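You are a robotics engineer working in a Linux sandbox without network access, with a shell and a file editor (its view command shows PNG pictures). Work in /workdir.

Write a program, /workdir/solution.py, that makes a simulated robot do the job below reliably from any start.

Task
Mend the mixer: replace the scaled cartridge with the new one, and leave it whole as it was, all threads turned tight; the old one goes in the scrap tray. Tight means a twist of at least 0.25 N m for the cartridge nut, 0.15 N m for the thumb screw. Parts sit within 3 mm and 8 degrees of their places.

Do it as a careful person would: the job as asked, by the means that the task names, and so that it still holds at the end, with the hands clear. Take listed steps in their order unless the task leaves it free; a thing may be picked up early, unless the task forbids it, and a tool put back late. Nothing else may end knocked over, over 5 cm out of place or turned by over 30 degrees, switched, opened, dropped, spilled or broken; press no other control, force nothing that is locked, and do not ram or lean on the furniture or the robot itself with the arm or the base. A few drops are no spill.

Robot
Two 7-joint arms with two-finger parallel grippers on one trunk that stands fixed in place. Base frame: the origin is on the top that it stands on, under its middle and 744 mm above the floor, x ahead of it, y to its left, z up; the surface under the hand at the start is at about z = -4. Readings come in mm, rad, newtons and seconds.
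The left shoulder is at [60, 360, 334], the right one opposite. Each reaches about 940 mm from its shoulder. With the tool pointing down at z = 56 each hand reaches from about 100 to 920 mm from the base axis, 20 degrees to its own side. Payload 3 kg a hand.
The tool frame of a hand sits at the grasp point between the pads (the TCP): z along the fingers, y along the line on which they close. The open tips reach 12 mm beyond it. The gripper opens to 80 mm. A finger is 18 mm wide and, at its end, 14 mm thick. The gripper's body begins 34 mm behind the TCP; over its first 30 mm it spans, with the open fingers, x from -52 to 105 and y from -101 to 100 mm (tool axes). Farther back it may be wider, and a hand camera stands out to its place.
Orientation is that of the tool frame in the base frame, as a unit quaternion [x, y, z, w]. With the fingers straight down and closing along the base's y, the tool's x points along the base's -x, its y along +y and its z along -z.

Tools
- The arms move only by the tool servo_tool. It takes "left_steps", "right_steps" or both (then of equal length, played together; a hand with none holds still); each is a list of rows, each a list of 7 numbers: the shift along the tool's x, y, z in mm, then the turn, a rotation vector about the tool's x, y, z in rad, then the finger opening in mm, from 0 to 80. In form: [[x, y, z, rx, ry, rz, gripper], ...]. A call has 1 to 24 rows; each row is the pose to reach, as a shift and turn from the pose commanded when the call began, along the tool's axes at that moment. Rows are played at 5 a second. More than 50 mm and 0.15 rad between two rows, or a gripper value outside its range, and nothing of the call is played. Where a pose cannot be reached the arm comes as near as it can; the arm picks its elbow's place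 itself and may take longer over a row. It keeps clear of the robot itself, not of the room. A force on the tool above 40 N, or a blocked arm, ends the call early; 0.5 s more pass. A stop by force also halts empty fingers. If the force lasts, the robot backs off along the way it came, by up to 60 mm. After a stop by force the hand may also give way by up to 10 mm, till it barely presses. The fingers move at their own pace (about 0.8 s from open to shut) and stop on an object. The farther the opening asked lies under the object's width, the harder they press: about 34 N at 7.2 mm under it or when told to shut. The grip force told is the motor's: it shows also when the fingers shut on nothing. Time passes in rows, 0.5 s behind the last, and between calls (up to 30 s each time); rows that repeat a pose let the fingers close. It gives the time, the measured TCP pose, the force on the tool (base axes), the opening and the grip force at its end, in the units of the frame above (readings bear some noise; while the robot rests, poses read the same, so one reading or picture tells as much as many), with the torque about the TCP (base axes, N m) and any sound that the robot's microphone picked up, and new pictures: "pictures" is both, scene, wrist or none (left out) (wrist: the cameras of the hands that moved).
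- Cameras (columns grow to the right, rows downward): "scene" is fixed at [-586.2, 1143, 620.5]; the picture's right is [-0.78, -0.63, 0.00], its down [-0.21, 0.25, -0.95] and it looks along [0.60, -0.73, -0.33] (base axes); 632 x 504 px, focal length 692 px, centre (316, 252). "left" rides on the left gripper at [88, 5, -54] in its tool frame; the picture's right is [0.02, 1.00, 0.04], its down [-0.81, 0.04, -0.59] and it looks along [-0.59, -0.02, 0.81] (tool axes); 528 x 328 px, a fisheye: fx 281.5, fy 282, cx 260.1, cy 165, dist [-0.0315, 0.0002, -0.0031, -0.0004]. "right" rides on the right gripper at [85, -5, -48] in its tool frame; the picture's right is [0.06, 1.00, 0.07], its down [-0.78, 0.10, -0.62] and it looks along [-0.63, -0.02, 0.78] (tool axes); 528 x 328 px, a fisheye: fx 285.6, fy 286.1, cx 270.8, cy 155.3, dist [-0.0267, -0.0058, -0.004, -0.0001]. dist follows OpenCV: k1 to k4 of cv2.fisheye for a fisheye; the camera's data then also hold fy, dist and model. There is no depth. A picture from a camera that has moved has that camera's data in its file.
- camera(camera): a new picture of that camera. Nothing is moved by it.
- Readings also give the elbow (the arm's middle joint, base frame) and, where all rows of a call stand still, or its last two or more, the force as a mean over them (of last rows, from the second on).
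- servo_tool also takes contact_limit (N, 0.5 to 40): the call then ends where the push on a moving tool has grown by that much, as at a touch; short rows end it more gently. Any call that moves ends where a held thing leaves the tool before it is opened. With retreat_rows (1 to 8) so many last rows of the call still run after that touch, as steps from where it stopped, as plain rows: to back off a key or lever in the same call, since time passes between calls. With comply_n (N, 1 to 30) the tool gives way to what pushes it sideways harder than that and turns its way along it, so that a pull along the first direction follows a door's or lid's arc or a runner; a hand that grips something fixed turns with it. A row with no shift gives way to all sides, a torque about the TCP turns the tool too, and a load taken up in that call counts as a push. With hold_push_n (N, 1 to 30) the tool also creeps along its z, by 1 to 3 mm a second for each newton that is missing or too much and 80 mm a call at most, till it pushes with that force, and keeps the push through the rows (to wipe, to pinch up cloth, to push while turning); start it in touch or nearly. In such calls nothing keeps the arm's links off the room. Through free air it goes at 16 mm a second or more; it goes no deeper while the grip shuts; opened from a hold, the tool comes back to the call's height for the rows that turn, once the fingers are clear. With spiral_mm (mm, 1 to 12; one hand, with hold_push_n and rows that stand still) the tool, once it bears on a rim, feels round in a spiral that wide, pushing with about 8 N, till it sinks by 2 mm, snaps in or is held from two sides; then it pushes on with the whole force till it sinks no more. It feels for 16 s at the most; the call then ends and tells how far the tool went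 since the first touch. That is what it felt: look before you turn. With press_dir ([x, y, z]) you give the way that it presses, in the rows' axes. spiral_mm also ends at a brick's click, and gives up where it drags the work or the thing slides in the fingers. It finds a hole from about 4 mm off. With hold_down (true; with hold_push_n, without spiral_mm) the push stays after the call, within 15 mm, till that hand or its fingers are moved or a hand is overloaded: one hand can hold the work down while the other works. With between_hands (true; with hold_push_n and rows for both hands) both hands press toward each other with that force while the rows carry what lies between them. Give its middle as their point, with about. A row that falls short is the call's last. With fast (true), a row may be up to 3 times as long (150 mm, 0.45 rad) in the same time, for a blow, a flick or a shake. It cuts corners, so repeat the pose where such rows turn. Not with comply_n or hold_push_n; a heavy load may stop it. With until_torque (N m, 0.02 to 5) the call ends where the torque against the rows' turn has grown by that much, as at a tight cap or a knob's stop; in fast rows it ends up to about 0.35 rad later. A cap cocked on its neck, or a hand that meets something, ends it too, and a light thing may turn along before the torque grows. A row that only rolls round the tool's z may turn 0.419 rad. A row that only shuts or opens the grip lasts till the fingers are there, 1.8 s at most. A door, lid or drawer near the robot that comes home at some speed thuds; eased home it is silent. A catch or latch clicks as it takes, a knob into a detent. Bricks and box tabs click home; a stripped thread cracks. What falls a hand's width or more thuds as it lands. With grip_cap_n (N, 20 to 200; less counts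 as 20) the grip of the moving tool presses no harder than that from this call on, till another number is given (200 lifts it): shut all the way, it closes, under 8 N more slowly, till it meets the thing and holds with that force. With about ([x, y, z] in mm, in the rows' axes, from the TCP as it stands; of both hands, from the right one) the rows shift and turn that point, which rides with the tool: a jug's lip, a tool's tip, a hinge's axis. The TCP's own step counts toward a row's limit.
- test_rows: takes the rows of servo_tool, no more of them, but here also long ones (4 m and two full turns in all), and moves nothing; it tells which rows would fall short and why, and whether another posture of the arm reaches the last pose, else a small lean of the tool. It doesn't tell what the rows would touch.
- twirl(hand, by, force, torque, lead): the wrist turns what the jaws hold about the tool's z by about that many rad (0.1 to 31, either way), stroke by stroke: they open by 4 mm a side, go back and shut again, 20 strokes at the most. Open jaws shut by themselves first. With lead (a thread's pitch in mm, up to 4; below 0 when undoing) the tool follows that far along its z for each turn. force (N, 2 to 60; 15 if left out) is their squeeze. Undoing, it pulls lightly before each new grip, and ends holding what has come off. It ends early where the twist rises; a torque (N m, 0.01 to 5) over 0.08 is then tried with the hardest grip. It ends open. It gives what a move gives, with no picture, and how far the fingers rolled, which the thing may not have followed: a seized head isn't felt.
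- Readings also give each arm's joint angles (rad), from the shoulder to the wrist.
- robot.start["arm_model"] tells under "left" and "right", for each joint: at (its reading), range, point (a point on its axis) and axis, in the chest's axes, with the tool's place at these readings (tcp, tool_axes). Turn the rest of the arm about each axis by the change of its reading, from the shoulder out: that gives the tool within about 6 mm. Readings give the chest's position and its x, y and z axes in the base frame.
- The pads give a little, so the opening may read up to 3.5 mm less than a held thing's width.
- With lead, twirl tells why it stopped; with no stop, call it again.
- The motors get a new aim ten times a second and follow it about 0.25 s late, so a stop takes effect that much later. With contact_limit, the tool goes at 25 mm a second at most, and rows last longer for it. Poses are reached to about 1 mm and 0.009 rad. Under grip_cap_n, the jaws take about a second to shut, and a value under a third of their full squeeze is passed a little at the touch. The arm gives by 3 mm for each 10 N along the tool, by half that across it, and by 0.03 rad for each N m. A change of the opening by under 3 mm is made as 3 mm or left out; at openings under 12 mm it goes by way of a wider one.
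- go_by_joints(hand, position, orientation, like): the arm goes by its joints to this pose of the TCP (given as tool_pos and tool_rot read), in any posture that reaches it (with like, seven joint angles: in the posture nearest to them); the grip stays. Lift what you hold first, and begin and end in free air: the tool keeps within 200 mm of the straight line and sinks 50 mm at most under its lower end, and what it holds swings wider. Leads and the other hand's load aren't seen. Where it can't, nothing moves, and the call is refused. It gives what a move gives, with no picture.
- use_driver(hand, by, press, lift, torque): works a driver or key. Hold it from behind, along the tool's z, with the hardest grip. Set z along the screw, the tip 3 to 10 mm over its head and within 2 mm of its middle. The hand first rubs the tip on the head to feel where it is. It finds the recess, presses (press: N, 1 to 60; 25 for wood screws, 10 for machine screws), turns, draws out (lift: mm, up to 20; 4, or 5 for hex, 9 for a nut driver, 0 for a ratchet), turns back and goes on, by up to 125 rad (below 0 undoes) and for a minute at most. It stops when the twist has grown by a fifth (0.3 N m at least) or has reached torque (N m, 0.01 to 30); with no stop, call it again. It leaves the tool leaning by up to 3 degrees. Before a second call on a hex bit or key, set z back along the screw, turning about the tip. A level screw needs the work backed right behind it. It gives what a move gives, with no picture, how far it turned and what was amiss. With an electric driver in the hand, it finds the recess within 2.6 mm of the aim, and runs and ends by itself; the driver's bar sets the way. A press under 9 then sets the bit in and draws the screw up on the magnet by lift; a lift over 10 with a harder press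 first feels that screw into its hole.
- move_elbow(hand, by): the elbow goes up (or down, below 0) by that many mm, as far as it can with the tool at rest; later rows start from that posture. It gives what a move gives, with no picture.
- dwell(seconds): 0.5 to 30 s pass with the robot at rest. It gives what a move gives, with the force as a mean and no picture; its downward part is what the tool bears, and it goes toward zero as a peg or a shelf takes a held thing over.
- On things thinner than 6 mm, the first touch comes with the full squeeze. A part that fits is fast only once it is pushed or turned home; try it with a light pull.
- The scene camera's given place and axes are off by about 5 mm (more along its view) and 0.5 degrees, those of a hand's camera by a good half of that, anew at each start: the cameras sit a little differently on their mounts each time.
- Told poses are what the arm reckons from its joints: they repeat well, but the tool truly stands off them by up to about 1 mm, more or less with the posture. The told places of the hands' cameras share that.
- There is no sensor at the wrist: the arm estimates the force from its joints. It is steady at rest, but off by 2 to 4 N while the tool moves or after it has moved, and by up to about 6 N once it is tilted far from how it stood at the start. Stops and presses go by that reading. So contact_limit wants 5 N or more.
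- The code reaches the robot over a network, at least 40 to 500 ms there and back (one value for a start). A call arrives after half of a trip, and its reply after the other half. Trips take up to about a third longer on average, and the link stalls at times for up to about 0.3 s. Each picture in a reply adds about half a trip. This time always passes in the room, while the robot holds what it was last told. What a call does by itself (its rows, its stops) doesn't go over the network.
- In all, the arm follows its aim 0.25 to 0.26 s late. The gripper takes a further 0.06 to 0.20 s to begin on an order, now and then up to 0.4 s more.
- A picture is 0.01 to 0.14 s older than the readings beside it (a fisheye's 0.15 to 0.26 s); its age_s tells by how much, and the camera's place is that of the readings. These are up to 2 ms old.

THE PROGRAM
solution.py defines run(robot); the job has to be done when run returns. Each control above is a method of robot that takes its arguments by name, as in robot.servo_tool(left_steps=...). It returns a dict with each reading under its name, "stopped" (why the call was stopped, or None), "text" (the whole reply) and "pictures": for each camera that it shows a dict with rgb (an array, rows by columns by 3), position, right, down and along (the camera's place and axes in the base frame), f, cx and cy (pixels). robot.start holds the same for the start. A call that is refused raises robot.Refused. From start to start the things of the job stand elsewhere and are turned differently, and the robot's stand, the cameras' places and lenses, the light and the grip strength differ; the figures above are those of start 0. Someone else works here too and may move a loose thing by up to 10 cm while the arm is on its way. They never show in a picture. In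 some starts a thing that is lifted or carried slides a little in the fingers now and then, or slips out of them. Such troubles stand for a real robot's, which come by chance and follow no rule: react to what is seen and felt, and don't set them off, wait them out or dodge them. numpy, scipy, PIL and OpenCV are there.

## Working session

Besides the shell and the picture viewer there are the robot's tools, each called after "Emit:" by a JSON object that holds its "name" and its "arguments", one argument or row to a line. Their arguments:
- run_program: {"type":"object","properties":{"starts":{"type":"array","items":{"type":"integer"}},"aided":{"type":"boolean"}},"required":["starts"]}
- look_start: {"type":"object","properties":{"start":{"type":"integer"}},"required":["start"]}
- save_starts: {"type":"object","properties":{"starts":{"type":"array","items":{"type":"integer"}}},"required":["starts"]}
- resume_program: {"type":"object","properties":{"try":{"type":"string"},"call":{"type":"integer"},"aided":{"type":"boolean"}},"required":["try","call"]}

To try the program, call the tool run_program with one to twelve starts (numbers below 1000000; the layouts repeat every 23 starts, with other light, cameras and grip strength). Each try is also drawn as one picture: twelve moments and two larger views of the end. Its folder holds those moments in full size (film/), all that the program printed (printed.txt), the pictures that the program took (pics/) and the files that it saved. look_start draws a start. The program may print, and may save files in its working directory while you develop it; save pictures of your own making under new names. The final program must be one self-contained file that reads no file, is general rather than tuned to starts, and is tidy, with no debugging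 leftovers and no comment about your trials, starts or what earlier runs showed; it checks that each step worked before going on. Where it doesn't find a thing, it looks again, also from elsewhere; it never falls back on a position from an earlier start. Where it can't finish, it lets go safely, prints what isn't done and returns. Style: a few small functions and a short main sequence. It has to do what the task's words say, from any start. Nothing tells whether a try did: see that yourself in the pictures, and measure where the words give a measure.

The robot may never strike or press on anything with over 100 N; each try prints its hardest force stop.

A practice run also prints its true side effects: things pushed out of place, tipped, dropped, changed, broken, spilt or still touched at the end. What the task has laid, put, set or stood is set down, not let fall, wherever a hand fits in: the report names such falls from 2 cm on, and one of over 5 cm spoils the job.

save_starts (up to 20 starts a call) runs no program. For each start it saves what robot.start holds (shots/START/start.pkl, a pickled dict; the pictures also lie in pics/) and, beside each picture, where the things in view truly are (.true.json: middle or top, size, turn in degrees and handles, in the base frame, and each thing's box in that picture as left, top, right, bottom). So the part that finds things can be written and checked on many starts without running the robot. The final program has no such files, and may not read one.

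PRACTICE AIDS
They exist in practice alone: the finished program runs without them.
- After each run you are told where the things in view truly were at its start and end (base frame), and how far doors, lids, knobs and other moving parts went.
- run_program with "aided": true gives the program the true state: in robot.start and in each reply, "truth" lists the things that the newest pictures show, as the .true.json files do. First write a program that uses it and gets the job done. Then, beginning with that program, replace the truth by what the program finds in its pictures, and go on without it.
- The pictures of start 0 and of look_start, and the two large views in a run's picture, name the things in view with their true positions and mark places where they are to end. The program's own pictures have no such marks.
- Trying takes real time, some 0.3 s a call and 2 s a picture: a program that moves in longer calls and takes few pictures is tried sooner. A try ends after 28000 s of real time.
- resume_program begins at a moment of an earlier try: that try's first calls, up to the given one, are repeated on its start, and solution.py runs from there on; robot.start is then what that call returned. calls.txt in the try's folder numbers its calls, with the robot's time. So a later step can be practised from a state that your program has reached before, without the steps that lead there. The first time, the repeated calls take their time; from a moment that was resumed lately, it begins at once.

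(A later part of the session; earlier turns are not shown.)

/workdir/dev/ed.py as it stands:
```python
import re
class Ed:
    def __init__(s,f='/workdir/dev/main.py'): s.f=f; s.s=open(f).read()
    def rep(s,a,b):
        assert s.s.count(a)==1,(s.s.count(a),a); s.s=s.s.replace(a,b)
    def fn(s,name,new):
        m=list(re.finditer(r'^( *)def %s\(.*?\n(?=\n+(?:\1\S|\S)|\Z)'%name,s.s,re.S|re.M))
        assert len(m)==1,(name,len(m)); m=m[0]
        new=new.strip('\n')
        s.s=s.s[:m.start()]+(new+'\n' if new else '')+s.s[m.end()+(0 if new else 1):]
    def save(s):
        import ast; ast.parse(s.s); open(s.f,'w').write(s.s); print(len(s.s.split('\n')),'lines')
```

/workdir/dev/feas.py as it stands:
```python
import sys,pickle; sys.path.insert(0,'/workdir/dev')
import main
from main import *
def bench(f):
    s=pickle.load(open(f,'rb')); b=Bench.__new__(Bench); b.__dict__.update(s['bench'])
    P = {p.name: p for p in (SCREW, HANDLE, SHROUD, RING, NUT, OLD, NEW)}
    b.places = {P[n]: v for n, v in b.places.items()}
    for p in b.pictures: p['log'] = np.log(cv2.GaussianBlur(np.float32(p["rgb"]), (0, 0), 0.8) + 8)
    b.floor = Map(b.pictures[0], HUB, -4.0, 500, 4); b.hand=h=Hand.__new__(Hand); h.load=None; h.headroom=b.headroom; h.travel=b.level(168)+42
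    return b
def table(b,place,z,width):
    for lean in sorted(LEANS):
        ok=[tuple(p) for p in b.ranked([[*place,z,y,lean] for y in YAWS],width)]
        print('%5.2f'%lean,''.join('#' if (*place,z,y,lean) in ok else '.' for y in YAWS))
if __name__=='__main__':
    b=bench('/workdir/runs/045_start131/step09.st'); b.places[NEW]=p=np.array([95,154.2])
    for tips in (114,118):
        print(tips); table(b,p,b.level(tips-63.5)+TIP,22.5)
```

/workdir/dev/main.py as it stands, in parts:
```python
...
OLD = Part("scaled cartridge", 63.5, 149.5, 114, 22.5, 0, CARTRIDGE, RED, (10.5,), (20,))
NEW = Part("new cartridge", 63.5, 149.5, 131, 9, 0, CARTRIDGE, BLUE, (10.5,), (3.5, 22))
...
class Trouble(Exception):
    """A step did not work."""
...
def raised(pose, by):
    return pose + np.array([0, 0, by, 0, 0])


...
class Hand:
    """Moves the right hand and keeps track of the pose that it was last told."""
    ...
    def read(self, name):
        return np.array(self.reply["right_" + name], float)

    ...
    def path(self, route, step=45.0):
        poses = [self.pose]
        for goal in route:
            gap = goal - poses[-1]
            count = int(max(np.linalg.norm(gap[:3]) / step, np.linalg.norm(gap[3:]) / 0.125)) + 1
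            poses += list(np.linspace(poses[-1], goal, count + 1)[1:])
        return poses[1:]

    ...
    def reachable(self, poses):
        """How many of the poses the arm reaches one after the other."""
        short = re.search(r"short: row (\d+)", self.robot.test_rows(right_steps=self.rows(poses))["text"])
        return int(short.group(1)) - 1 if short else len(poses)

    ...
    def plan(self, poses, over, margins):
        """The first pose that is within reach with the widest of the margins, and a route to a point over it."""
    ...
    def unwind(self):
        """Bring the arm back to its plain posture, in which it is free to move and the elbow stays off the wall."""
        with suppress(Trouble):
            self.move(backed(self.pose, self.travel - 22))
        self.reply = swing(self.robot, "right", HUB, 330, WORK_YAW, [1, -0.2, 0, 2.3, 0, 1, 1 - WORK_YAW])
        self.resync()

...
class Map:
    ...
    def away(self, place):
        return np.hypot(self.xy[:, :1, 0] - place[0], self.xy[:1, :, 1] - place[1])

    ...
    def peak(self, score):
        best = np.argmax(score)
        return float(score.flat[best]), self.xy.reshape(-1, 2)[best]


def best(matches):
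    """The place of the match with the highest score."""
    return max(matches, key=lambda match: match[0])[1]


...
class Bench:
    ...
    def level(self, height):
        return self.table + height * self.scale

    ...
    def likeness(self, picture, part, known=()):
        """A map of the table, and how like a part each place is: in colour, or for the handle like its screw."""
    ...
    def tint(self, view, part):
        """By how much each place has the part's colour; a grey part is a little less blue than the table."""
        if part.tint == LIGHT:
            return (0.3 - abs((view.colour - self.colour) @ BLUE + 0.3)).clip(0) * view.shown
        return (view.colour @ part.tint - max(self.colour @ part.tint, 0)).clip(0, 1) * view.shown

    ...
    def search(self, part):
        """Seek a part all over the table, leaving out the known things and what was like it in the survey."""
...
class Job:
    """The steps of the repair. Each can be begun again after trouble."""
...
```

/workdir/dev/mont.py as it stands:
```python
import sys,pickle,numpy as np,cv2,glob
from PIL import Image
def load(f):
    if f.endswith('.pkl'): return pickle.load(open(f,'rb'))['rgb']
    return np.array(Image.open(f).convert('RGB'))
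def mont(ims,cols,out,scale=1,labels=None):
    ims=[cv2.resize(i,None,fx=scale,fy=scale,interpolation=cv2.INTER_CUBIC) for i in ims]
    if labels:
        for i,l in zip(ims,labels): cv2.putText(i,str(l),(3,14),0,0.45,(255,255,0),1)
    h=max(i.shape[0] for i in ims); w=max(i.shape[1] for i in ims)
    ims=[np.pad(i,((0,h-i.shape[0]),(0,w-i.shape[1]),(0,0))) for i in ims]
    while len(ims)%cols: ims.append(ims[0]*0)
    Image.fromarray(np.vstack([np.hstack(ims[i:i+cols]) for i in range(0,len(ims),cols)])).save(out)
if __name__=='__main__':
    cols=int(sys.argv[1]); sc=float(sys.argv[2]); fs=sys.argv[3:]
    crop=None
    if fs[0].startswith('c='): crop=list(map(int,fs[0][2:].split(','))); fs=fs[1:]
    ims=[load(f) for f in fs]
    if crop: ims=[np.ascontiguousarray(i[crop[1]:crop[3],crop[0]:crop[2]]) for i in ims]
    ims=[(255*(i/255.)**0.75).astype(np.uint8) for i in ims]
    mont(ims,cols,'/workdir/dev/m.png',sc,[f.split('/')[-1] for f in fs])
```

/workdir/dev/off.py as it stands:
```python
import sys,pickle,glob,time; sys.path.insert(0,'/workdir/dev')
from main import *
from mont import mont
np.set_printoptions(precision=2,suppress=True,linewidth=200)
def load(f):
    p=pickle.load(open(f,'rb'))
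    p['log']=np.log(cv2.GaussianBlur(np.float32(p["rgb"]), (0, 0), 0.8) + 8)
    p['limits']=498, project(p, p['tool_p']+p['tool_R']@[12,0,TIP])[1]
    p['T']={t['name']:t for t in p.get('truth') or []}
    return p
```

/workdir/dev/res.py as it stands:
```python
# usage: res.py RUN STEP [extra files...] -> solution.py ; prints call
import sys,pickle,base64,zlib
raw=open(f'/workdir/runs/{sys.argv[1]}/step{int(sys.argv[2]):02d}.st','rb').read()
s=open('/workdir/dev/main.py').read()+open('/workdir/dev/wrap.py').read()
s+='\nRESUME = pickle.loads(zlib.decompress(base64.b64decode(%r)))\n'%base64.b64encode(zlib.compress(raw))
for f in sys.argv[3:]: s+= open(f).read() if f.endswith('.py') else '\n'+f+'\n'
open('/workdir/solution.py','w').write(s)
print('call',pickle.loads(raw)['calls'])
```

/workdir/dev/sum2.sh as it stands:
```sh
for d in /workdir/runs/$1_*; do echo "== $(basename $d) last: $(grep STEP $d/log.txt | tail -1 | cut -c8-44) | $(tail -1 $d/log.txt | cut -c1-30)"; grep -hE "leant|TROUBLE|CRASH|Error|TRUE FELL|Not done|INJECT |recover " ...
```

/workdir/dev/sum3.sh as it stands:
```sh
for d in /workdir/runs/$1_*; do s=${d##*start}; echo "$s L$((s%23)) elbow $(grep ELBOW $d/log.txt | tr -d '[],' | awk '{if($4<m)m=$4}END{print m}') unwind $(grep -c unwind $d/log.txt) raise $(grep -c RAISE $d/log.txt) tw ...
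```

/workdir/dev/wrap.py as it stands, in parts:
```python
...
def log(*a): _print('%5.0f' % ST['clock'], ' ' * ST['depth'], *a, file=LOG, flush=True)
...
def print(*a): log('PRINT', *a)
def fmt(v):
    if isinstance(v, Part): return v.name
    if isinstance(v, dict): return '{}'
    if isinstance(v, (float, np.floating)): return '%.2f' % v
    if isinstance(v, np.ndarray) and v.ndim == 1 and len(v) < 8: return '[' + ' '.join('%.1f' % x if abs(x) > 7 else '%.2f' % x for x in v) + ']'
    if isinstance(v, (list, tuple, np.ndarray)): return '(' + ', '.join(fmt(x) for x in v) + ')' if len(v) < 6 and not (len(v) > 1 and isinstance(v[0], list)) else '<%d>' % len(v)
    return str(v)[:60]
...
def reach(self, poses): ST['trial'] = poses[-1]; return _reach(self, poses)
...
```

Emit:
{"name": "run_program", "arguments": {
  "starts": [300,301,302,303,304,305,306,307,308,309,310,311]
}}

```text
start 300: the program ran to its end; ended at 831 s after 634 calls; force stops 0; side effects: none; picture: runs/068_start300/film.png
truly, at the start (base frame, mm): new cartridge middle [163.0, 251.0, 35.0], turned 145.0 degrees; mixer handle middle [133.0, 120.0, 131.0], turned -97.0 degrees; tap shroud middle [164.0, 116.0, 110.0], turned -97.0 degrees; thumb screw middle [164.0, 116.0, 141.0], turned -140.0 degrees; scrap top [177.0, -104.0, -2.0], turned -95.0 degrees; leaflet middle [494.0, 370.0, 118.0], turned -109.0 degrees
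truly, at the end (base frame, mm): new cartridge middle [164.0, 116.0, 96.0], turned -97.0 degrees; mixer handle middle [132.0, 120.0, 132.0], turned -97.0 degrees; tap shroud middle [164.0, 116.0, 111.0], turned -98.0 degrees; thumb screw middle [164.0, 116.0, 141.0], turned 19.0 degrees; scaled cartridge middle [177.0, -105.0, 39.0], turned -16.0 degrees; scrap top [177.0, -104.0, -2.0], turned -95.0 degrees; scrap tray middle [177.0, -104.0, 9.0], turned -95.0 degrees

start 301: the program ran to its end; ended at 865 s after 627 calls; force stops 0; side effects: none; picture: runs/068_start301/film.png
truly, at the start (base frame, mm): new cartridge middle [187.0, 243.0, 43.0], turned 87.0 degrees; mixer handle middle [141.0, 93.0, 150.0], turned -101.0 degrees; tap shroud middle [175.0, 87.0, 126.0], turned -101.0 degrees; thumb screw middle [175.0, 87.0, 160.0], turned 125.0 degrees; scrap top [166.0, -135.0, 2.0], turned -117.0 degrees; leaflet middle [423.0, 371.0, 121.0], turned -102.0 degrees; screw rest middle [181.0, 384.0, 8.0], turned -69.0 degrees
truly, at the end (base frame, mm): new cartridge middle [175.0, 87.0, 110.0], turned 79.0 degrees; mixer handle middle [141.0, 94.0, 150.0], turned -101.0 degrees; tap shroud middle [175.0, 87.0, 127.0], turned -99.0 degrees; thumb screw middle [175.0, 87.0, 160.0], turned 65.0 degrees; scaled cartridge middle [168.0, -133.0, 47.0], turned -25.0 degrees; scrap top [166.0, -135.0, 2.0], turned -117.0 degrees; scrap tray middle [166.0, -135.0, 13.0], turned -117.0 degrees

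start 302: the program ran to its end; ended at 979 s after 517 calls; force stops 0; side effects: none; picture: runs/068_start302/film.png
truly, at the start (base frame, mm): new cartridge middle [217.0, 41.0, 41.0], turned -27.0 degrees; mixer handle middle [118.0, 141.0, 148.0], turned -104.0 degrees; tap shroud middle [153.0, 133.0, 124.0], turned -104.0 degrees; thumb screw middle [153.0, 133.0, 160.0], turned -32.0 degrees; scrap top [133.0, -75.0, -1.0], turned -102.0 degrees; leaflet middle [424.0, 367.0, 119.0], turned -112.0 degrees; screw rest middle [197.0, 403.0, 22.0], turned 168.0 degrees
truly, at the end (base frame, mm): new cartridge middle [153.0, 133.0, 108.0], turned -104.0 degrees; mixer handle middle [118.0, 141.0, 149.0], turned -104.0 degrees; tap shroud middle [153.0, 132.0, 125.0], turned -103.0 degrees; thumb screw middle [153.0, 133.0, 159.0], turned -101.0 degrees; scaled cartridge middle [131.0, -76.0, 45.0], turned -24.0 degrees; scrap top [133.0, -75.0, -1.0], turned -102.0 degrees; scrap tray middle [133.0, -75.0, 10.0], turned -102.0 degrees

start 303: the program ran to its end; ended at 1033 s after 837 calls; force stops 1, the hardest at 40 N; side effects: none; picture: runs/068_start303/film.png
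truly, at the start (base frame, mm): new cartridge middle [210.0, 326.0, 35.0], turned -53.0 degrees; mixer handle middle [115.0, 209.0, 139.0], turned -85.0 degrees; tap shroud middle [149.0, 212.0, 116.0], turned -85.0 degrees; thumb screw middle [149.0, 212.0, 150.0], turned 82.0 degrees; scrap top [188.0, 10.0, -5.0], turned -92.0 degrees; leaflet middle [433.0, 516.0, 123.0], turned -78.0 degrees
truly, at the end (base frame, mm): new cartridge middle [149.0, 213.0, 100.0], turned 95.0 degrees; mixer handle middle [114.0, 209.0, 140.0], turned -85.0 degrees; tap shroud middle [149.0, 212.0, 116.0], turned -85.0 degrees; thumb screw middle [149.0, 212.0, 149.0], turned 80.0 degrees; scaled cartridge middle [186.0, 12.0, 39.0], turned -106.0 degrees; scrap top [188.0, 10.0, -5.0], turned -92.0 degrees; scrap tray middle [188.0, 10.0, 7.0], turned -92.0 degrees

start 304: the program ran to its end; ended at 940 s after 553 calls; force stops 0; side effects: none; picture: runs/068_start304/film.png
truly, at the start (base frame, mm): new cartridge middle [361.0, 203.0, 42.0], turned 14.0 degrees; mixer handle middle [107.0, 164.0, 149.0], turned -91.0 degrees; tap shroud middle [142.0, 164.0, 124.0], turned -91.0 degrees; thumb screw middle [142.0, 164.0, 159.0], turned 67.0 degrees; scrap top [136.0, -66.0, 1.0], turned -86.0 degrees; leaflet middle [387.0, 529.0, 128.0], turned -93.0 degrees; screw rest middle [130.0, 507.0, 7.0], turned -58.0 degrees
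truly, at the end (base frame, mm): new cartridge middle [142.0, 163.0, 109.0], turned -91.0 degrees; mixer handle middle [107.0, 164.0, 149.0], turned -91.0 degrees; tap shroud middle [142.0, 163.0, 126.0], turned -95.0 degrees; thumb screw middle [142.0, 164.0, 159.0], turned 0.0 degrees; scaled cartridge middle [138.0, -70.0, 46.0], turned -3.0 degrees; scrap top [136.0, -66.0, 1.0], turned -86.0 degrees; scrap tray middle [136.0, -66.0, 12.0], turned -86.0 degrees

start 305: the program ran to its end; ended at 945 s after 1004 calls; force stops 0; side effects: none; picture: runs/068_start305/film.png
truly, at the start (base frame, mm): new cartridge middle [238.0, 345.0, 40.0], turned -42.0 degrees; mixer handle middle [167.0, 172.0, 149.0], turned -99.0 degrees; tap shroud middle [202.0, 166.0, 124.0], turned -99.0 degrees; thumb screw middle [202.0, 166.0, 159.0], turned 2.0 degrees; scrap top [195.0, -67.0, -2.0], turned -90.0 degrees; leaflet middle [442.0, 346.0, 118.0], turned -99.0 degrees
truly, at the end (base frame, mm): new cartridge middle [202.0, 167.0, 108.0], turned 81.0 degrees; mixer handle middle [166.0, 172.0, 149.0], turned -99.0 degrees; tap shroud middle [202.0, 166.0, 124.0], turned -99.0 degrees; thumb screw middle [202.0, 166.0, 159.0], turned 71.0 degrees; scaled cartridge middle [193.0, -70.0, 44.0], turned -8.0 degrees; scrap top [195.0, -67.0, -2.0], turned -90.0 degrees; scrap tray middle [195.0, -67.0, 8.0], turned -90.0 degrees

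start 306: the program ran to its end; ended at 667 s after 1041 calls; force stops 1, the hardest at 41 N; side effects: none; picture: runs/068_start306/film.png
truly, at the start (base frame, mm): new cartridge middle [26.0, 201.0, 40.0], turned 26.0 degrees; mixer handle middle [132.0, 98.0, 150.0], turned -104.0 degrees; tap shroud middle [167.0, 90.0, 125.0], turned -104.0 degrees; thumb screw middle [167.0, 90.0, 160.0], turned 38.0 degrees; scrap top [145.0, -144.0, -2.0], turned -104.0 degrees; leaflet middle [483.0, 373.0, 135.0], turned -91.0 degrees; screw rest middle [293.0, 388.0, 5.0], turned 69.0 degrees
truly, at the end (base frame, mm): new cartridge middle [26.0, 201.0, 40.0], turned 26.0 degrees; limiter ring middle [472.0, 7.0, -1.0], turned -104.0 degrees; mixer handle middle [318.0, 12.0, 5.0], turned -103.0 degrees; tap shroud middle [340.0, -100.0, 7.0], turned -104.0 degrees; thumb screw middle [353.0, 4.0, 14.0], turned 135.0 degrees; scaled cartridge middle [146.0, -145.0, 44.0], turned -13.0 degrees; scrap top [145.0, -144.0, -2.0], turned -104.0 degrees; scrap tray middle [145.0, -144.0, 10.0], turned -104.0 degrees; screw rest middle [293.0, 388.0, 5.0], turned 69.0 degrees

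start 307: the program ran to its end; ended at 863 s after 585 calls; force stops 0; side effects: none; picture: runs/068_start307/film.png
truly, at the start (base frame, mm): new cartridge middle [219.0, 264.0, 40.0], turned -146.0 degrees; mixer handle middle [137.0, 132.0, 137.0], turned -102.0 degrees; tap shroud middle [168.0, 125.0, 115.0], turned -102.0 degrees; thumb screw middle [168.0, 125.0, 147.0], turned -147.0 degrees; scrap top [157.0, -104.0, 3.0], turned -89.0 degrees; leaflet middle [489.0, 303.0, 125.0], turned -106.0 degrees; screw rest middle [205.0, 411.0, 23.0], turned -103.0 degrees
truly, at the end (base frame, mm): new cartridge middle [168.0, 125.0, 101.0], turned -102.0 degrees; mixer handle middle [137.0, 132.0, 138.0], turned -102.0 degrees; tap shroud middle [168.0, 125.0, 116.0], turned -101.0 degrees; thumb screw middle [168.0, 125.0, 146.0], turned -68.0 degrees; scaled cartridge middle [156.0, -105.0, 44.0], turned -22.0 degrees; scrap top [157.0, -104.0, 3.0], turned -89.0 degrees; scrap tray middle [157.0, -104.0, 13.0], turned -89.0 degrees

start 308: the program ran to its end; ended at 983 s after 643 calls; force stops 0; side effects: none; picture: runs/068_start308/film.png
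truly, at the start (base frame, mm): new cartridge middle [149.0, 230.0, 36.0], turned -137.0 degrees; mixer handle middle [141.0, 92.0, 131.0], turned -90.0 degrees; tap shroud middle [173.0, 92.0, 110.0], turned -90.0 degrees; thumb screw middle [173.0, 92.0, 142.0], turned 39.0 degrees; scrap top [203.0, -118.0, -1.0], turned -103.0 degrees; leaflet middle [420.0, 367.0, 117.0], turned -109.0 degrees; scrap tray middle [203.0, -118.0, 10.0], turned -103.0 degrees
truly, at the end (base frame, mm): mixer handle middle [141.0, 92.0, 133.0], turned -90.0 degrees; tap shroud middle [173.0, 92.0, 112.0], turned -91.0 degrees; thumb screw middle [173.0, 92.0, 141.0], turned -59.0 degrees; scaled cartridge middle [206.0, -116.0, 39.0], turned 1.0 degrees; scrap top [203.0, -118.0, -1.0], turned -103.0 degrees; scrap tray middle [203.0, -118.0, 10.0], turned -103.0 degrees

start 309: the program ran to its end; ended at 933 s after 583 calls; force stops 0; side effects: none; picture: runs/068_start309/film.png
truly, at the start (base frame, mm): new cartridge middle [172.0, 165.0, 41.0], turned 127.0 degrees; mixer handle middle [156.0, -1.0, 146.0], turned -91.0 degrees; tap shroud middle [191.0, -2.0, 123.0], turned -91.0 degrees; thumb screw middle [191.0, -2.0, 158.0], turned -139.0 degrees; scrap top [227.0, -224.0, 0.0], turned -105.0 degrees; leaflet middle [532.0, 179.0, 121.0], turned -87.0 degrees
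truly, at the end (base frame, mm): mixer handle middle [155.0, -1.0, 148.0], turned -91.0 degrees; tap shroud middle [191.0, -2.0, 124.0], turned -91.0 degrees; thumb screw middle [191.0, -2.0, 157.0], turned 17.0 degrees; scaled cartridge middle [228.0, -226.0, 44.0], turned -45.0 degrees; scrap top [227.0, -224.0, 0.0], turned -105.0 degrees; scrap tray middle [227.0, -224.0, 10.0], turned -105.0 degrees

start 310: the program ran to its end; ended at 1088 s after 664 calls; force stops 0; side effects: none; picture: runs/068_start310/film.png
truly, at the start (base frame, mm): new cartridge middle [338.0, 270.0, 33.0], turned -133.0 degrees; mixer handle middle [117.0, 191.0, 132.0], turned -84.0 degrees; tap shroud middle [149.0, 194.0, 110.0], turned -84.0 degrees; thumb screw middle [149.0, 194.0, 143.0], turned -149.0 degrees; scrap top [207.0, -20.0, -5.0], turned -103.0 degrees; leaflet middle [387.0, 569.0, 135.0], turned -79.0 degrees
truly, at the end (base frame, mm): new cartridge middle [149.0, 195.0, 95.0], turned -84.0 degrees; mixer handle middle [116.0, 191.0, 133.0], turned -84.0 degrees; tap shroud middle [149.0, 194.0, 111.0], turned -84.0 degrees; thumb screw middle [149.0, 194.0, 142.0], turned -13.0 degrees; scaled cartridge middle [206.0, -22.0, 37.0], turned -26.0 degrees; scrap top [207.0, -20.0, -5.0], turned -103.0 degrees; scrap tray middle [207.0, -20.0, 5.0], turned -103.0 degrees

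start 311: the program ran to its end; ended at 1210 s after 649 calls; force stops 0; side effects: none; picture: runs/068_start311/film.png
truly, at the start (base frame, mm): new cartridge middle [315.0, 112.0, 41.0], turned -82.0 degrees; mixer handle middle [168.0, 124.0, 152.0], turned -104.0 degrees; tap shroud middle [203.0, 116.0, 126.0], turned -104.0 degrees; thumb screw middle [203.0, 116.0, 161.0], turned -104.0 degrees; leaflet middle [531.0, 282.0, 132.0], turned -100.0 degrees; screw rest middle [326.0, 451.0, 22.0], turned -122.0 degrees
truly, at the end (base frame, mm): new cartridge middle [203.0, 116.0, 110.0], turned -104.0 degrees; mixer handle middle [167.0, 125.0, 152.0], turned -104.0 degrees; tap shroud middle [203.0, 116.0, 127.0], turned -103.0 degrees; thumb screw middle [203.0, 116.0, 161.0], turned 96.0 degrees; scaled cartridge middle [168.0, -103.0, 45.0], turned -23.0 degrees; scrap tray middle [168.0, -102.0, 10.0], turned -105.0 degrees
```

```bash
cd /workdir; N=7 bash dev/sum2.sh 068; bash dev/sum3.sh 068
```

```text
== 068_start300 last: STEP 16 scrap scaled cartridge call 6 |   831  END
== 068_start301 last: STEP 16 scrap scaled cartridge call 6 |   865  END
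 307 approach SLIP [399.4 -183.7 35.6 1.99 -0.00] open 7.7  <cartridge nut>
 345  = cartridge nut unseen
== 068_start302 last: STEP 16 scrap scaled cartridge call 5 |   978  END
== 068_start303 last: STEP 16 scrap scaled cartridge call 8 |  1033  END
== 068_start304 last: STEP 16 scrap scaled cartridge call 5 |   939  END
== 068_start305 last: STEP 16 scrap scaled cartridge call 9 |   944  END
== 068_start306 last: STEP 10 withdraw new cartridge call 1 |   667  END
 343 approach SLIP [163.0 39.4 189.4 2.60 -0.65] open 0.0  <scaled cartridge>
 463  = new cartridge unseen
 492 approach stopped in row 18 (right hand): the force on the tool passed its limit at 41 N ( [27.3 199.9 52. <new cartridge>
 530 approach a pose is out of reach [55.0 138.4 216.5 1.20 -0.34] open 40.0  <new cartridge>
 574 approach a pose is out of reach [45.9 143.1 216.6 1.20 -0.35] open 40.0  <new cartridge>
 620 approach a pose is out of reach [46.3 143.0 217.2 1.20 -0.35] open 40.0  <new cartridge>
 664 approach a pose is out of reach [46.0 142.0 216.2 1.20 -0.35] open 40.0  <new cartridge>
== 068_start307 last: STEP 16 scrap scaled cartridge call 5 |   862  END
== 068_start308 last: STEP 16 scrap scaled cartridge call 6 |   982  END
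== 068_start309 last: STEP 16 scrap scaled cartridge call 5 |   933  END
== 068_start310 last: STEP 16 scrap scaled cartridge call 6 |  1087  END
 422 approach SLIP [262.9 48.0 55.9 2.00 -0.00] open 0.0  <cartridge nut>
 469  = cartridge nut unseen
== 068_start311 last: STEP 16 scrap scaled cartridge call 6 |  1208  END
 664 approach SLIP [303.3 -64.6 68.8 2.00 0.01] open 3.0  <cartridge nut>
 713  = cartridge nut unseen
300 L1 elbow  unwind 2 raise 3 twist 0.57 0.63 0.18 0.38  feel 0.5 3.2 -0.1 -0.2 0.8 1.4 -0.6 
301 L2 elbow -418.9 unwind 1 raise 0 twist 0.50 0.26 0.36 0.22 0.18  feel -8.6 0.6 3.7 0.0 0.0 1.0 1.2 -0.5 
302 L3 elbow -414.9 unwind 1 raise 0 twist 0.36 0.38 0.19 0.38  feel 0.6 4.1 -0.4 -0.2 0.8 1.2 -0.9 
303 L4 elbow  unwind 2 raise 1 twist 0.49 0.21 0.22 0.49 0.24 0.22  feel 0.7 4.1 0.1 -0.0 0.5 1.2 -0.3 
304 L5 elbow -423.2 unwind 1 raise 0 twist 0.52 0.32 0.45 0.40  feel 0.6 4.0 0.1 -0.1 1.1 1.5 -0.1 
305 L6 elbow -179.0 unwind 3 raise 0 twist 0.31 0.29 0.27 0.17 0.24  feel 0.9 5.5 0.1 0.1 0.2 1.5 -0.3 
306 L7 elbow -444.9 unwind 4 raise 0 twist  feel 0.9 
307 L8 elbow -415.2 unwind 2 raise 0 twist 0.17 0.36 0.37 0.20 0.31  feel 0.6 4.9 -0.4 -0.2 0.8 1.1 -0.6 
308 L9 elbow -439.0 unwind 1 raise 3 twist 0.45 0.45 0.27 0.18  feel -0.2 4.2 -0.5 -0.7 0.5 0.7 -0.8 
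309 L10 elbow -445.0 unwind 1 raise 1 twist 0.28 0.22 0.30 0.22 0.24 0.41 0.36 0.24  feel 0.5 5.5 -0.2 -0.2 1.1 1.1 -0.6 
310 L11 elbow  unwind 1 raise 2 twist 0.16 0.33 0.42 0.19 0.21  feel -8.1 0.5 4.4 0.0 -0.1 0.9 1.3 -0.5 
311 L12 elbow -455.1 unwind 1 raise 3 twist 0.36 0.36 0.20 0.21  feel 1.2 -8.8 5.0 0.6 0.5 1.2 2.4 0.2 
```

```bash
cd /workdir; grep MEASURED runs/068_start306/log.txt; sed -n '/STEP 8/,$p' runs/068_start306/log.txt | cut -c1-230 | head -48; echo; sed -n '/STEP 9/,/STEP 10/p' runs/062_start260/log.txt | cut -c1-150
```

```text
  119  MEASURED [167.4 89.7] table -5.2 scale 1.069 lever -103.5 mount [-0.35 3.27 -0.19] tray [144.0 -148.0]
  318  STEP 8 scrap scaled cartridge call 224
  326   find_tray -> [147.0 -145.0] 
  330      ELBOW [-31.9, -414.1, 643.1] [0.806, -0.56, 0.354, 2.681, 0.168, 1.18, -0.283]
  331      ELBOW [-20.0, -420.1, 644.9] [0.895, -0.546, 0.304, 2.758, 0.206, 0.909, -0.569]
  343     STOP stopped in row 9 (right hand): the held thing left the tool; the commanded pose is now the measured one
  343     TROUBLE in approach the held thing left the tool [163.0 39.4 189.4 2.60 -0.65] open 0.0 call 245 
  343  PRINT scrap scaled cartridge: the held thing left the tool
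  343  recover scaled cartridge
  361    lower -> 0.90 
  362   feel -> 0.90 
  369   find_tray -> [147.0 -145.0] 
  373      ELBOW [-3.9, -426.1, 647.0] [0.972, -0.532, 0.195, 2.679, 0.077, 1.162, -0.208]
  396    lower -> 3.82 
  414     ELBOW [54.0, -444.9, 649.2] [1.279, -0.506, -0.232, 2.574, 0.028, 1.536, 0.295]
  416   find_tray -> [147.0 -142.0] 
  416  STEP 9 refit new cartridge call 299
  416    find new cartridge, [9.0 215.0], 86.73
  429    search new cartridge
  443     approach -> [347.4 191.9 382.3 2.80 0.50] tests 2
  463      FELL found [6.00 215.0]
  463      TRUE FELL new cartridge unseen
  463    find new cartridge, [6.00 215.0], 86.73
  474    stand_up new cartridge
  477     find_lying -> 1.20 
  492        STOP stopped in row 18 (right hand): the force on the tool passed its limit at 41 N (the readings are from after the stop); t
  492        TROUBLE in approach stopped in row 18 (right hand): the force on the tool passed its limit at 41 N ( [27.3 199.9 52.3 1.20 0.00] open 52.9 call 404 
  492  PRINT refit new cartridge: stopped in row 18 (right hand): the force on the tool passed its limit at 41 N (the readings are from after the stop); the commanded pose is now the measured one
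  492  recover new cartridge
  493    find new cartridge, [28.0 199.5], 86.73
  504     approach -> [79.2 174.6 139.0 -0.40 0.50] tests 2
  504      -> ([26.2 201.7], {}) 
  504    bar_angle -> 0.45 
  530       TROUBLE in approach a pose is out of reach [55.0 138.4 216.5 1.20 -0.34] open 40.0 call 557 
  530  PRINT refit new cartridge: a pose is out of reach
  530  recover new cartridge
  532    find new cartridge, [26.2 201.7], 86.73
  532      unwind 
  546      -> ([26.5 201.1], {}) 
  546    bar_angle -> 0.44 
  574       TROUBLE in approach a pose is out of reach [45.9 143.1 216.6 1.20 -0.35] open 40.0 call 715 
  574  PRINT refit new cartridge: a pose is out of reach
  574  recover new cartridge
  576    find new cartridge, [26.5 201.1], 86.73
  576      unwind 
  590      -> ([26.7 201.5], {}) 
  590    bar_angle -> 0.45 
  620       TROUBLE in approach a pose is out of reach [46.3 143.0 217.2 1.20 -0.35] open 40.0 call 877 
  620  PRINT refit new cartridge: a pose is out of reach

  385  STEP 9 refit new cartridge call 265
  385    find new cartridge, [12.0 207.5], 86.03
  396      -> ([26.2 200.8], {}) 
  396      TRUE [26.0, 201.0, 40.0] yaw 26.0 tilt 0 err [0.25 -0.25]
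  396    bar_angle -> 0.45 
  425       RAISE [216.0, -248.1, 597.9] -> [207.9, -249.0, 603.0] [0.183, 0.534, 1.504]
  428       RAISE [219.1, -255.1, 599.0] -> [207.0, -257.0, 607.0] [0.133, 0.525, 1.55]
  429      approach -> [26.2 200.8 60.1 1.20 -0.35] tests 121
  439      RAISE [247.9, -352.9, 600.9] -> [195.0, -302.1, 625.9] [-0.037, 0.26, 0.869]
  446     lower -> 1.32 
  449    find new cartridge, [436.0 -84.0], 86.03
  461      -> ([435.8 -84.2], {}) 
  461      TRUE [436.0, -83.0, 40.0] yaw -66.0 tilt 0 err [-0.25 -1.25]
  461    bar_angle -> 2.00 
  487   lower -> 0.07 
  499    lower -> 0.90 
  500   feel -> 0.90 
  500  STEP 10 refit cartridge nut call 465
```

```bash
cd /workdir; ls runs/068_start306/*.pkl | xargs -n1 basename | tr '\n' ' '; python3 dev/mont.py 3 0.8 runs/068_start306/p01[0-2]_*.pkl runs/068_start306/p01[6-7]_*.pkl runs/068_start306/p021_*.pkl; cat > solution.py <<'E'
def run(robot):
    s = robot.start
    print(s['text'][s['text'].index('right_tool_pos'):])
E
```

```text
p001_screw.pkl p002_screw.pkl p003_screw.pkl p004_screw.pkl p005_screw.pkl p006_screw.pkl p007_scaled.pkl p008_scaled.pkl p009_scaled.pkl p010_new.pkl p011_new.pkl p012_new.pkl p013_search.pkl p014_search.pkl p015_search.pkl p016_search.pkl p017_again.pkl p018_again.pkl p019_again.pkl p020_again.pkl p021_again.pkl p022_again.pkl p023_again.pkl p024_again.pkl 
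```

View /workdir/dev/m.png

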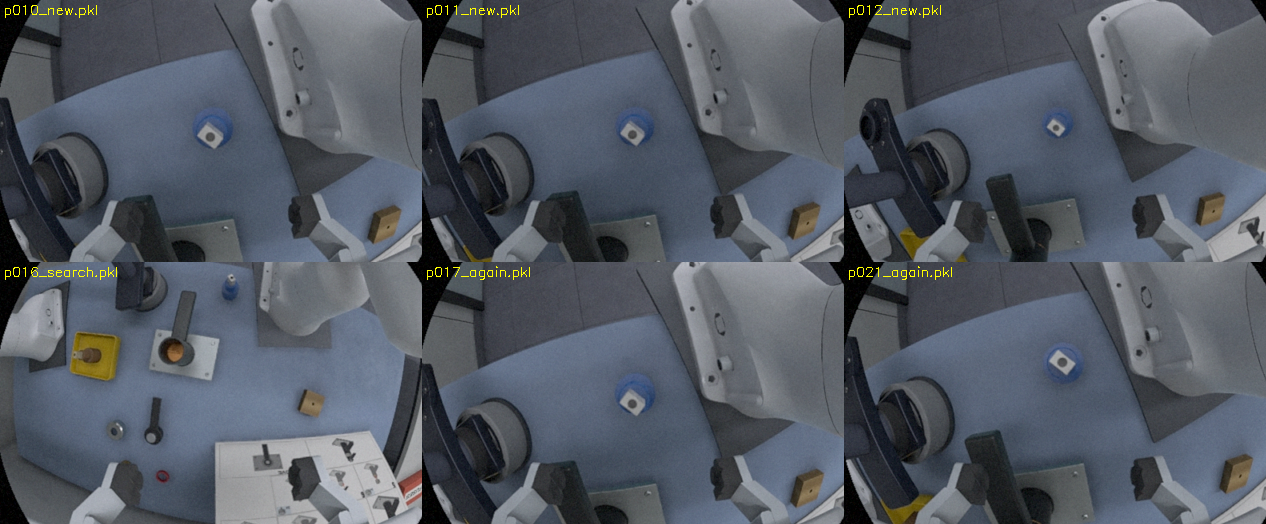

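Emit:
{"name": "resume_program", "arguments": {
  "try": "068_start306",
  "call": 715
}}

```text
start 306: the program ran to its end; ended at 574 s after 0 calls; force stops 1, the hardest at 41 N; side effects: none; picture: runs/069_start306/film.png
truly, at the start (base frame, mm): new cartridge middle [26.0, 201.0, 40.0], turned 26.0 degrees; mixer handle middle [132.0, 98.0, 150.0], turned -104.0 degrees; tap shroud middle [167.0, 90.0, 125.0], turned -104.0 degrees; thumb screw middle [167.0, 90.0, 160.0], turned 38.0 degrees; scrap top [145.0, -144.0, -2.0], turned -104.0 degrees; leaflet middle [483.0, 373.0, 135.0], turned -91.0 degrees; screw rest middle [293.0, 388.0, 5.0], turned 69.0 degrees
truly, at the end (base frame, mm): new cartridge middle [26.0, 201.0, 40.0], turned 26.0 degrees; limiter ring middle [472.0, 7.0, -1.0], turned -104.0 degrees; mixer handle middle [318.0, 12.0, 5.0], turned -103.0 degrees; tap shroud middle [340.0, -100.0, 7.0], turned -104.0 degrees; thumb screw middle [353.0, 4.0, 14.0], turned 135.0 degrees; scaled cartridge middle [146.0, -145.0, 44.0], turned -13.0 degrees; scrap top [145.0, -144.0, -2.0], turned -104.0 degrees; scrap tray middle [145.0, -144.0, 10.0], turned -104.0 degrees; screw rest middle [293.0, 388.0, 5.0], turned 69.0 degrees
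right_tool_pos: [45.9, 143.0, 216.6]
right_tool_rot: [-0.556, 0.813, 0.099, 0.142]
right_ft_force: [2.5, 0.9, 0.4]
right_wrist_torque: [0.14, 0.05, 0.07]
right_opening: 40.0
right_finger_force: 0.0
right_joint angles: [2.857, -0.134, -1.295, 2.538, -0.688, 0.386, 0.951]
right_elbow: [100.9, -289.0, 650.1]
right hand out of reach, approached as far as the arm can: row 9 (row 9: the arm would meet the robot's body; short by 40.0 mm and 0.0 rad)
right joints allow a turn about the tool's z of: [0.0, -4.538]
chest position: [-0.0, -0.1, 334.0]
chest axes: [[1.0, 0.0, 0.0], [0.0, 1.0, 0.0], [0.0, 0.0, 1.0]]
stops so far: 1, the hardest at 41 N
```

```bash
cd /workdir; cat > /tmp/p.py <<'E'
import sys; sys.path.insert(0,'/workdir/dev')
from ed import Ed
e=Ed()
e.rep('''            if contrast > 0.05:
                place = seen
''','''            if contrast <= 0.05 and part in (OLD, NEW):     # seen askew, the stem hides the neck
                contrast, seen = view.peak(ndimage.gaussian_filter(self.tint(view, part), 6) * (view.away(place) < 35))
            if contrast > 0.05:
                place = seen
''')
e.rep("self.level(min(part.height, 20) + 12","self.level(min(part.height, 35) + 12")
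e.rep('''                    if not missed:
                        return pose, route
                    if missed <= len(spare):
''','''                    if not missed and self.reachable(route[-24:]) == len(route[-24:]):
                        return pose, route
                    if 0 < missed <= len(spare):
''')
e.save()
E
python3 /tmp/p.py; cat > /tmp/w.py <<'E'
import sys,re; sys.path.insert(0,'/workdir/dev')
from off import *
from feas import bench
for f in sorted(glob.glob('/workdir/runs/06[28]_*/step02.st')):
    b=bench(f); m=re.search(r'find new cartridge.*?-> \(\[(\S+) (\S+)\]',open(f.replace('step02.st','log.txt')).read(),re.S)
    if not m: continue
    t=np.array([float(m[1]),float(m[2])]); p=best(view.peak(score) for view, score in (b.likeness(p, NEW) for p in b.pictures))
    print(f.split('/')[3][9:],int(np.linalg.norm(b.places[NEW]-t)),int(np.linalg.norm(p-t)),end=' | ')
E
python3 /tmp/w.py; python3 dev/res.py 068_start306 9 LAST=9
```

```text
885 lines
257 3 6 | 260 15 2 | 263 8 2 | 264 3 4 | 265 5 8 | 266 3 1 | 267 5 1 | 269 5 10 | 271 5 8 | 272 4 6 | 273 4 7 | 275 15 1 | 300 3 5 | 301 15 3 | 302 5 5 | 303 8 4 | 304 1 8 | 305 10 3 | 306 21 8 | 307 11 2 | 308 4 2 | 309 4 5 | 310 2 7 | 311 1 8 | call 299
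```

Emit:
{"name": "resume_program", "arguments": {
  "try": "068_start306",
  "call": 299
}}

```text
start 306: the program ran to its end; ended at 636 s after 805 calls; force stops 0; side effects: none; picture: runs/070_start306/film.png
truly, at the start (base frame, mm): new cartridge middle [26.0, 201.0, 40.0], turned 26.0 degrees; mixer handle middle [132.0, 98.0, 150.0], turned -104.0 degrees; tap shroud middle [167.0, 90.0, 125.0], turned -104.0 degrees; thumb screw middle [167.0, 90.0, 160.0], turned 38.0 degrees; scrap top [145.0, -144.0, -2.0], turned -104.0 degrees; leaflet middle [483.0, 373.0, 135.0], turned -91.0 degrees; screw rest middle [293.0, 388.0, 5.0], turned 69.0 degrees
truly, at the end (base frame, mm): new cartridge middle [26.0, 201.0, 40.0], turned 26.0 degrees; limiter ring middle [472.0, 7.0, -1.0], turned -104.0 degrees; mixer handle middle [318.0, 12.0, 5.0], turned -103.0 degrees; tap shroud middle [340.0, -100.0, 7.0], turned -104.0 degrees; thumb screw middle [353.0, 4.0, 14.0], turned 135.0 degrees; scaled cartridge middle [146.0, -145.0, 44.0], turned -13.0 degrees; scrap top [145.0, -144.0, -2.0], turned -104.0 degrees; scrap tray middle [145.0, -144.0, 10.0], turned -104.0 degrees; screw rest middle [293.0, 388.0, 5.0], turned 69.0 degrees
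```

```bash
cd /workdir; cut -c1-200 runs/070_start306/log.txt | head -40
```

```text
    0  STEP 9 refit new cartridge call 300
    0    find new cartridge, [9.0 215.0], 86.73
  422     approach -> [60.2 190.1 139.0 -0.40 0.50] tests 2
  426     approach -> [73.2 187.1 149.0 -0.40 0.50] tests 2
  429     approach -> [77.2 177.1 199.0 -0.40 0.50] tests 2
  430      -> ([26.5 201.0], {}) 
  430    bar_angle -> 0.45 
  456       TROUBLE in approach a pose is out of reach [46.4 142.7 216.9 1.20 -0.35] open 40.0 call 464 
  456  PRINT refit new cartridge: a pose is out of reach
  456  recover new cartridge
  457    find new cartridge, [26.5 201.0], 86.73
  457      unwind 
  470     approach -> [77.7 176.1 139.0 -0.40 0.50] tests 2
  471      -> ([26.4 201.2], {}) 
  471    bar_angle -> 0.45 
  500       TROUBLE in approach a pose is out of reach [46.3 142.0 216.9 1.20 -0.35] open 40.0 call 623 
  500  PRINT refit new cartridge: a pose is out of reach
  500  recover new cartridge
  502    find new cartridge, [26.4 201.2], 86.73
  502      unwind 
  515     approach -> [77.6 176.3 139.0 -0.40 0.50] tests 2
  516      -> ([26.5 201.1], {}) 
  516    bar_angle -> 0.45 
  545       TROUBLE in approach a pose is out of reach [45.4 142.2 216.8 1.20 -0.35] open 40.0 call 782 
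  545  PRINT refit new cartridge: a pose is out of reach
  545  recover new cartridge
  547    find new cartridge, [26.5 201.1], 86.73
  547      unwind 
  559     approach -> [77.7 176.2 139.0 -0.40 0.50] tests 2
  560      -> ([26.4 201.0], {}) 
  560    bar_angle -> 0.45 
  590       TROUBLE in approach a pose is out of reach [46.2 141.5 216.1 1.20 -0.35] open 40.0 call 942 
  590  PRINT refit new cartridge: a pose is out of reach
  590  recover new cartridge
  591    find new cartridge, [26.4 201.0], 86.73
  591      unwind 
  604     approach -> [77.6 176.1 139.0 -0.40 0.50] tests 2
  605      -> ([26.5 201.1], {}) 
  605    bar_angle -> 0.45 
  634       TROUBLE in approach a pose is out of reach [46.6 142.9 216.8 1.20 -0.35] open 40.0 call 1102 
```

```bash
cd /workdir; cat > dev/x10.py <<'E'

_move, _play = Hand.move, Hand.play
def move(h, *route, **k):
    if len(route) > 2: log('ROUTE', fmt(h.pose), *[fmt(r) for r in route[::2]][:6])
    return _move(h, *route, **k)
def play(h, rows, **k):
    try: return _play(h, rows, **k)
    finally: log('  at', len(rows), fmt(h.pos), h.reply['right_joint angles'], h.reply['right_elbow'], re.findall('out of reach.*', h.reply['text']))
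Hand.move, Hand.play = move, play
def recover(j, p): raise SystemError
Job.recover = recover
E
python3 dev/res.py 068_start306 9 dev/x10.py LAST=9
```

```text
call 299
```

Emit:
{"name": "resume_program", "arguments": {
  "try": "068_start306",
  "call": 299
}}

```text
start 306: the program ran to its end; ended at 456 s after 165 calls; force stops 0; side effects: none; picture: runs/071_start306/film.png
truly, at the start (base frame, mm): new cartridge middle [26.0, 201.0, 40.0], turned 26.0 degrees; mixer handle middle [132.0, 98.0, 150.0], turned -104.0 degrees; tap shroud middle [167.0, 90.0, 125.0], turned -104.0 degrees; thumb screw middle [167.0, 90.0, 160.0], turned 38.0 degrees; scrap top [145.0, -144.0, -2.0], turned -104.0 degrees; leaflet middle [483.0, 373.0, 135.0], turned -91.0 degrees; screw rest middle [293.0, 388.0, 5.0], turned 69.0 degrees
truly, at the end (base frame, mm): new cartridge middle [26.0, 201.0, 40.0], turned 26.0 degrees; limiter ring middle [472.0, 7.0, -1.0], turned -104.0 degrees; mixer handle middle [318.0, 12.0, 5.0], turned -103.0 degrees; tap shroud middle [340.0, -100.0, 7.0], turned -104.0 degrees; thumb screw middle [353.0, 4.0, 14.0], turned 135.0 degrees; scaled cartridge middle [146.0, -145.0, 44.0], turned -13.0 degrees; scrap top [145.0, -144.0, -2.0], turned -104.0 degrees; scrap tray middle [145.0, -144.0, 10.0], turned -104.0 degrees; screw rest middle [293.0, 388.0, 5.0], turned 69.0 degrees
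```

```bash
cd /workdir; sed -n '/bar_angle/,/TROUBLE/p' runs/071_start306/log.txt | cut -c1-260 | head -40
```

```text
  430    bar_angle -> 0.46 
  433        at 2 [76.8 177.0 198.9] [1.414, 0.136, 0.037, 2.307, 0.773, 0.709, 1.248] [77.0, -235.9, 635.9] []
  433       ROUTE [77.2 177.1 199.0 -0.40 0.50] [86.2 173.3 216.7 -0.40 0.50] [300.0 20.0 216.7 -0.40 0.50] [300.0 20.0 216.7 1.20 -0.35] [10.4 159.7 216.7 1.20 -0.35] [26.4 200.9 95.8 1.20 -0.35]
  447         at 12 [300.6 19.9 216.8] [1.089, -0.026, -0.171, 2.4, 0.325, 0.977, 0.787] [106.0, -302.3, 652.0] []
  448         at 3 [300.1 20.6 217.0] [1.107, -0.063, -0.131, 2.445, 0.131, 0.88, 0.646] [97.1, -309.0, 654.9] []
  449         at 3 [299.8 20.5 216.9] [1.112, -0.119, -0.105, 2.539, -0.023, 0.712, 0.459] [86.9, -324.0, 658.0] []
  450         at 3 [299.9 20.1 216.9] [1.119, -0.173, -0.115, 2.656, -0.089, 0.482, 0.195] [80.1, -340.0, 658.8] []
  452         at 3 [299.6 20.3 216.8] [1.257, -0.202, -0.257, 2.765, 0.101, 0.227, -0.305] [84.2, -352.9, 659.9] []
  456         at 13 [46.6 142.2 217.0] [2.852, -0.141, -1.293, 2.539, -0.71, 0.389, 0.965] [103.9, -290.0, 649.8] ["out of reach, approached as far as the arm can: row 9 (row 9: the arm would meet the robot's body; short by 40.0 mm and 0.0 rad)"]
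  456       TROUBLE in approach a pose is out of reach [46.6 142.2 217.0 1.20 -0.35] open 40.0 call 464 
```

```bash
cd /workdir; cat > /tmp/p.py <<'E'
import sys; sys.path.insert(0,'/workdir/dev')
from ed import Ed
e=Ed()
e.rep('''                    if not missed and self.reachable(route[-24:]) == len(route[-24:]):
                        return pose, route
                    if 0 < missed <= len(spare):
''','''                    if not missed:
                        return pose, route
                    if missed <= len(spare):
''')
e.rep('''    """A step did not work."""
''','''    """A step did not work."""


class FellShort(Trouble):
    """The arm did not reach a pose."""
''')
e.rep('''            if not limits or re.search("left the tool|out of reach", why):
                raise Trouble(why)
''','''            if "out of reach" in why:
                raise FellShort(why)
            if "left the tool" in why or not limits:
                raise Trouble(why)
''')
e.fn('approach','''
    def approach(self, poses, over=0.0, margins=(20, 1)):
        """Travel to a point over the first pose that is well within reach, planning anew on the way if need be."""
        upper_arm, _, forearm, wrist = self.read("joint angles")[2:6]
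        stuck = abs(forearm) > 1.8 or wrist < -0.1 or (abs(upper_arm) > 0.9 and not self.held)
        for _ in range(5 if len(poses) else 0):
            if stuck:
                self.unwind()
            if plan := self.plan(poses, over, margins):
                pose, route = plan
                self.way_in = route[-3]
                with suppress(FellShort):
                    self.move(*route, raised(pose, over))
                    return pose
            elif stuck:
                break
            stuck = not plan
        raise Trouble("no way to reach it")
''')
e.save()
E
python3 /tmp/p.py; python3 dev/res.py 068_start306 9 LAST=9
```

```text
894 lines
call 299
```

Emit:
{"name": "resume_program", "arguments": {
  "try": "068_start306",
  "call": 299
}}

```text
start 306: the program ran to its end; ended at 2042 s after 2808 calls; force stops 0; side effects: none; picture: runs/072_start306/film.png
truly, at the start (base frame, mm): new cartridge middle [26.0, 201.0, 40.0], turned 26.0 degrees; mixer handle middle [132.0, 98.0, 150.0], turned -104.0 degrees; tap shroud middle [167.0, 90.0, 125.0], turned -104.0 degrees; thumb screw middle [167.0, 90.0, 160.0], turned 38.0 degrees; scrap top [145.0, -144.0, -2.0], turned -104.0 degrees; leaflet middle [483.0, 373.0, 135.0], turned -91.0 degrees; screw rest middle [293.0, 388.0, 5.0], turned 69.0 degrees
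truly, at the end (base frame, mm): new cartridge middle [378.0, -159.0, 12.0], turned -167.0 degrees; limiter ring middle [472.0, 7.0, -1.0], turned -104.0 degrees; mixer handle middle [318.0, 12.0, 5.0], turned -103.0 degrees; cartridge nut middle [448.0, -95.0, 4.0], turned -6.0 degrees; tap shroud middle [335.0, -107.0, 7.0], turned -111.0 degrees; thumb screw middle [353.0, 4.0, 14.0], turned 135.0 degrees; scaled cartridge middle [146.0, -145.0, 44.0], turned -13.0 degrees; scrap top [145.0, -144.0, -2.0], turned -104.0 degrees; scrap tray middle [145.0, -144.0, 10.0], turned -104.0 degrees
```

```bash
cd /workdir; cut -c1-200 runs/072_start306/log.txt | head -30
```

```text
    0  STEP 9 refit new cartridge call 300
    0    find new cartridge, [9.0 215.0], 86.73
  429      -> ([26.4 201.1], {}) 
  429    bar_angle -> 0.46 
  455       unwind 
  568      approach -> [26.4 201.1 60.8 1.80 0.00] tests 1331
  576      STOP stopped in row 17 (right hand): the held thing left the tool; the commanded pose is now the measured one
  576      NOTE ['heard: thud']
  576      TROUBLE in approach the held thing left the tool [233.1 -21.7 99.0 1.83 -0.00] open 0.0 call 1677 
  576  PRINT refit new cartridge: the held thing left the tool
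  576  recover new cartridge
  588    lower -> -15.00 
  589   feel -> -15.00 
  589   search new cartridge
  615     FELL found [291.0 -73.0]
  615     TRUE FELL new cartridge unseen
  615    find new cartridge, [291.0 -73.0], 86.73
  629    search new cartridge
  654      FELL found [291.0 -73.0]
  654      TRUE FELL new cartridge unseen
  654    find new cartridge, [291.0 -73.0], 86.73
  668    stand_up new cartridge
  671     find_lying -> 0.00 
  690      lower -> 0.82 
  694    find new cartridge, [384.0 -184.0], 86.73
  700      ELBOW [-55.8, -225.0, 607.9] [-0.393, -0.586, 1.339, 2.573, 0.133, 0.953, -1.257]
  702      ELBOW [-9.8, -192.9, 606.0] [-0.703, -0.524, 1.623, 2.674, 0.108, 0.679, -1.234]
  703      unwind 
  715    search new cartridge
  741      FELL found [390.0 -161.5]
```

```bash
cd /workdir; grep -E "find_lying|TROUBLE|FELL found|lower|NOTE" runs/072_start306/log.txt | sed 's/  */ /g' | cut -c1-100 | head -24 | tr '\n' ';'; sed -n 440,470p runs/072_start306/calls.txt | awk '{printf "%s %s %s; ", $1,$2,$4}' | tail -c 500; python3 dev/mont.py 3 0.8 runs/072_start306/p0{18,29,40}_*.pkl
```

```text
 576 NOTE ['heard: thud']; 576 TROUBLE in approach the held thing left the tool [233.1 -21.7 99.0 1.83 -0.00] open 0.0 call 16; 588 lower -> -15.00 ; 615 FELL found [291.0 -73.0]; 654 FELL found [291.0 -73.0]; 671 find_lying -> 0.00 ; 690 lower -> 0.82 ; 741 FELL found [390.0 -161.5]; 759 find_lying -> 0.84 ; 778 lower -> 0.62 ; 817 FELL found [381.0 -161.5]; 836 find_lying -> 1.78 ; 851 lower -> 0.72 ; 890 FELL found [376.5 -164.5]; 909 find_lying -> 1.83 ; 924 lower -> 1.02 ; 964 FELL found [376.5 -163.0]; 982 find_lying -> 1.78 ; 997 lower -> 0.32 ; 1000 TROUBLE in fetch it cannot be taken up [384.2 -183.7 64.6 1.80 0.45] open 52.6 call 2086 ; 1037 FELL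 found [373.5 -163.0]; 1055 find_lying -> 1.83 ; 1069 lower -> 0.62 ; 1108 FELL found [375.0 -164.5];test_rows; 448 442.7 test_rows; 449 442.8 test_rows; 450 442.9 test_rows; 451 442.9 test_rows; 452 443.0 test_rows; 453 443.1 test_rows; 454 443.2 test_rows; 455 446.2 servo_tool; 456 447.4 servo_tool; 457 448.6 servo_tool; 458 449.8 servo_tool; 459 451.1 servo_tool; 460 455.2 servo_tool; 461 455.3 test_rows; 462 455.4 test_rows; 463 455.5 test_rows; 464 455.6 test_rows; 465 455.6 test_rows; 466 455.8 test_rows; 467 455.8 test_rows; 468 455.9 test_rows; 469 456.0 test_rows; 470 456.1 test_rows; 
```

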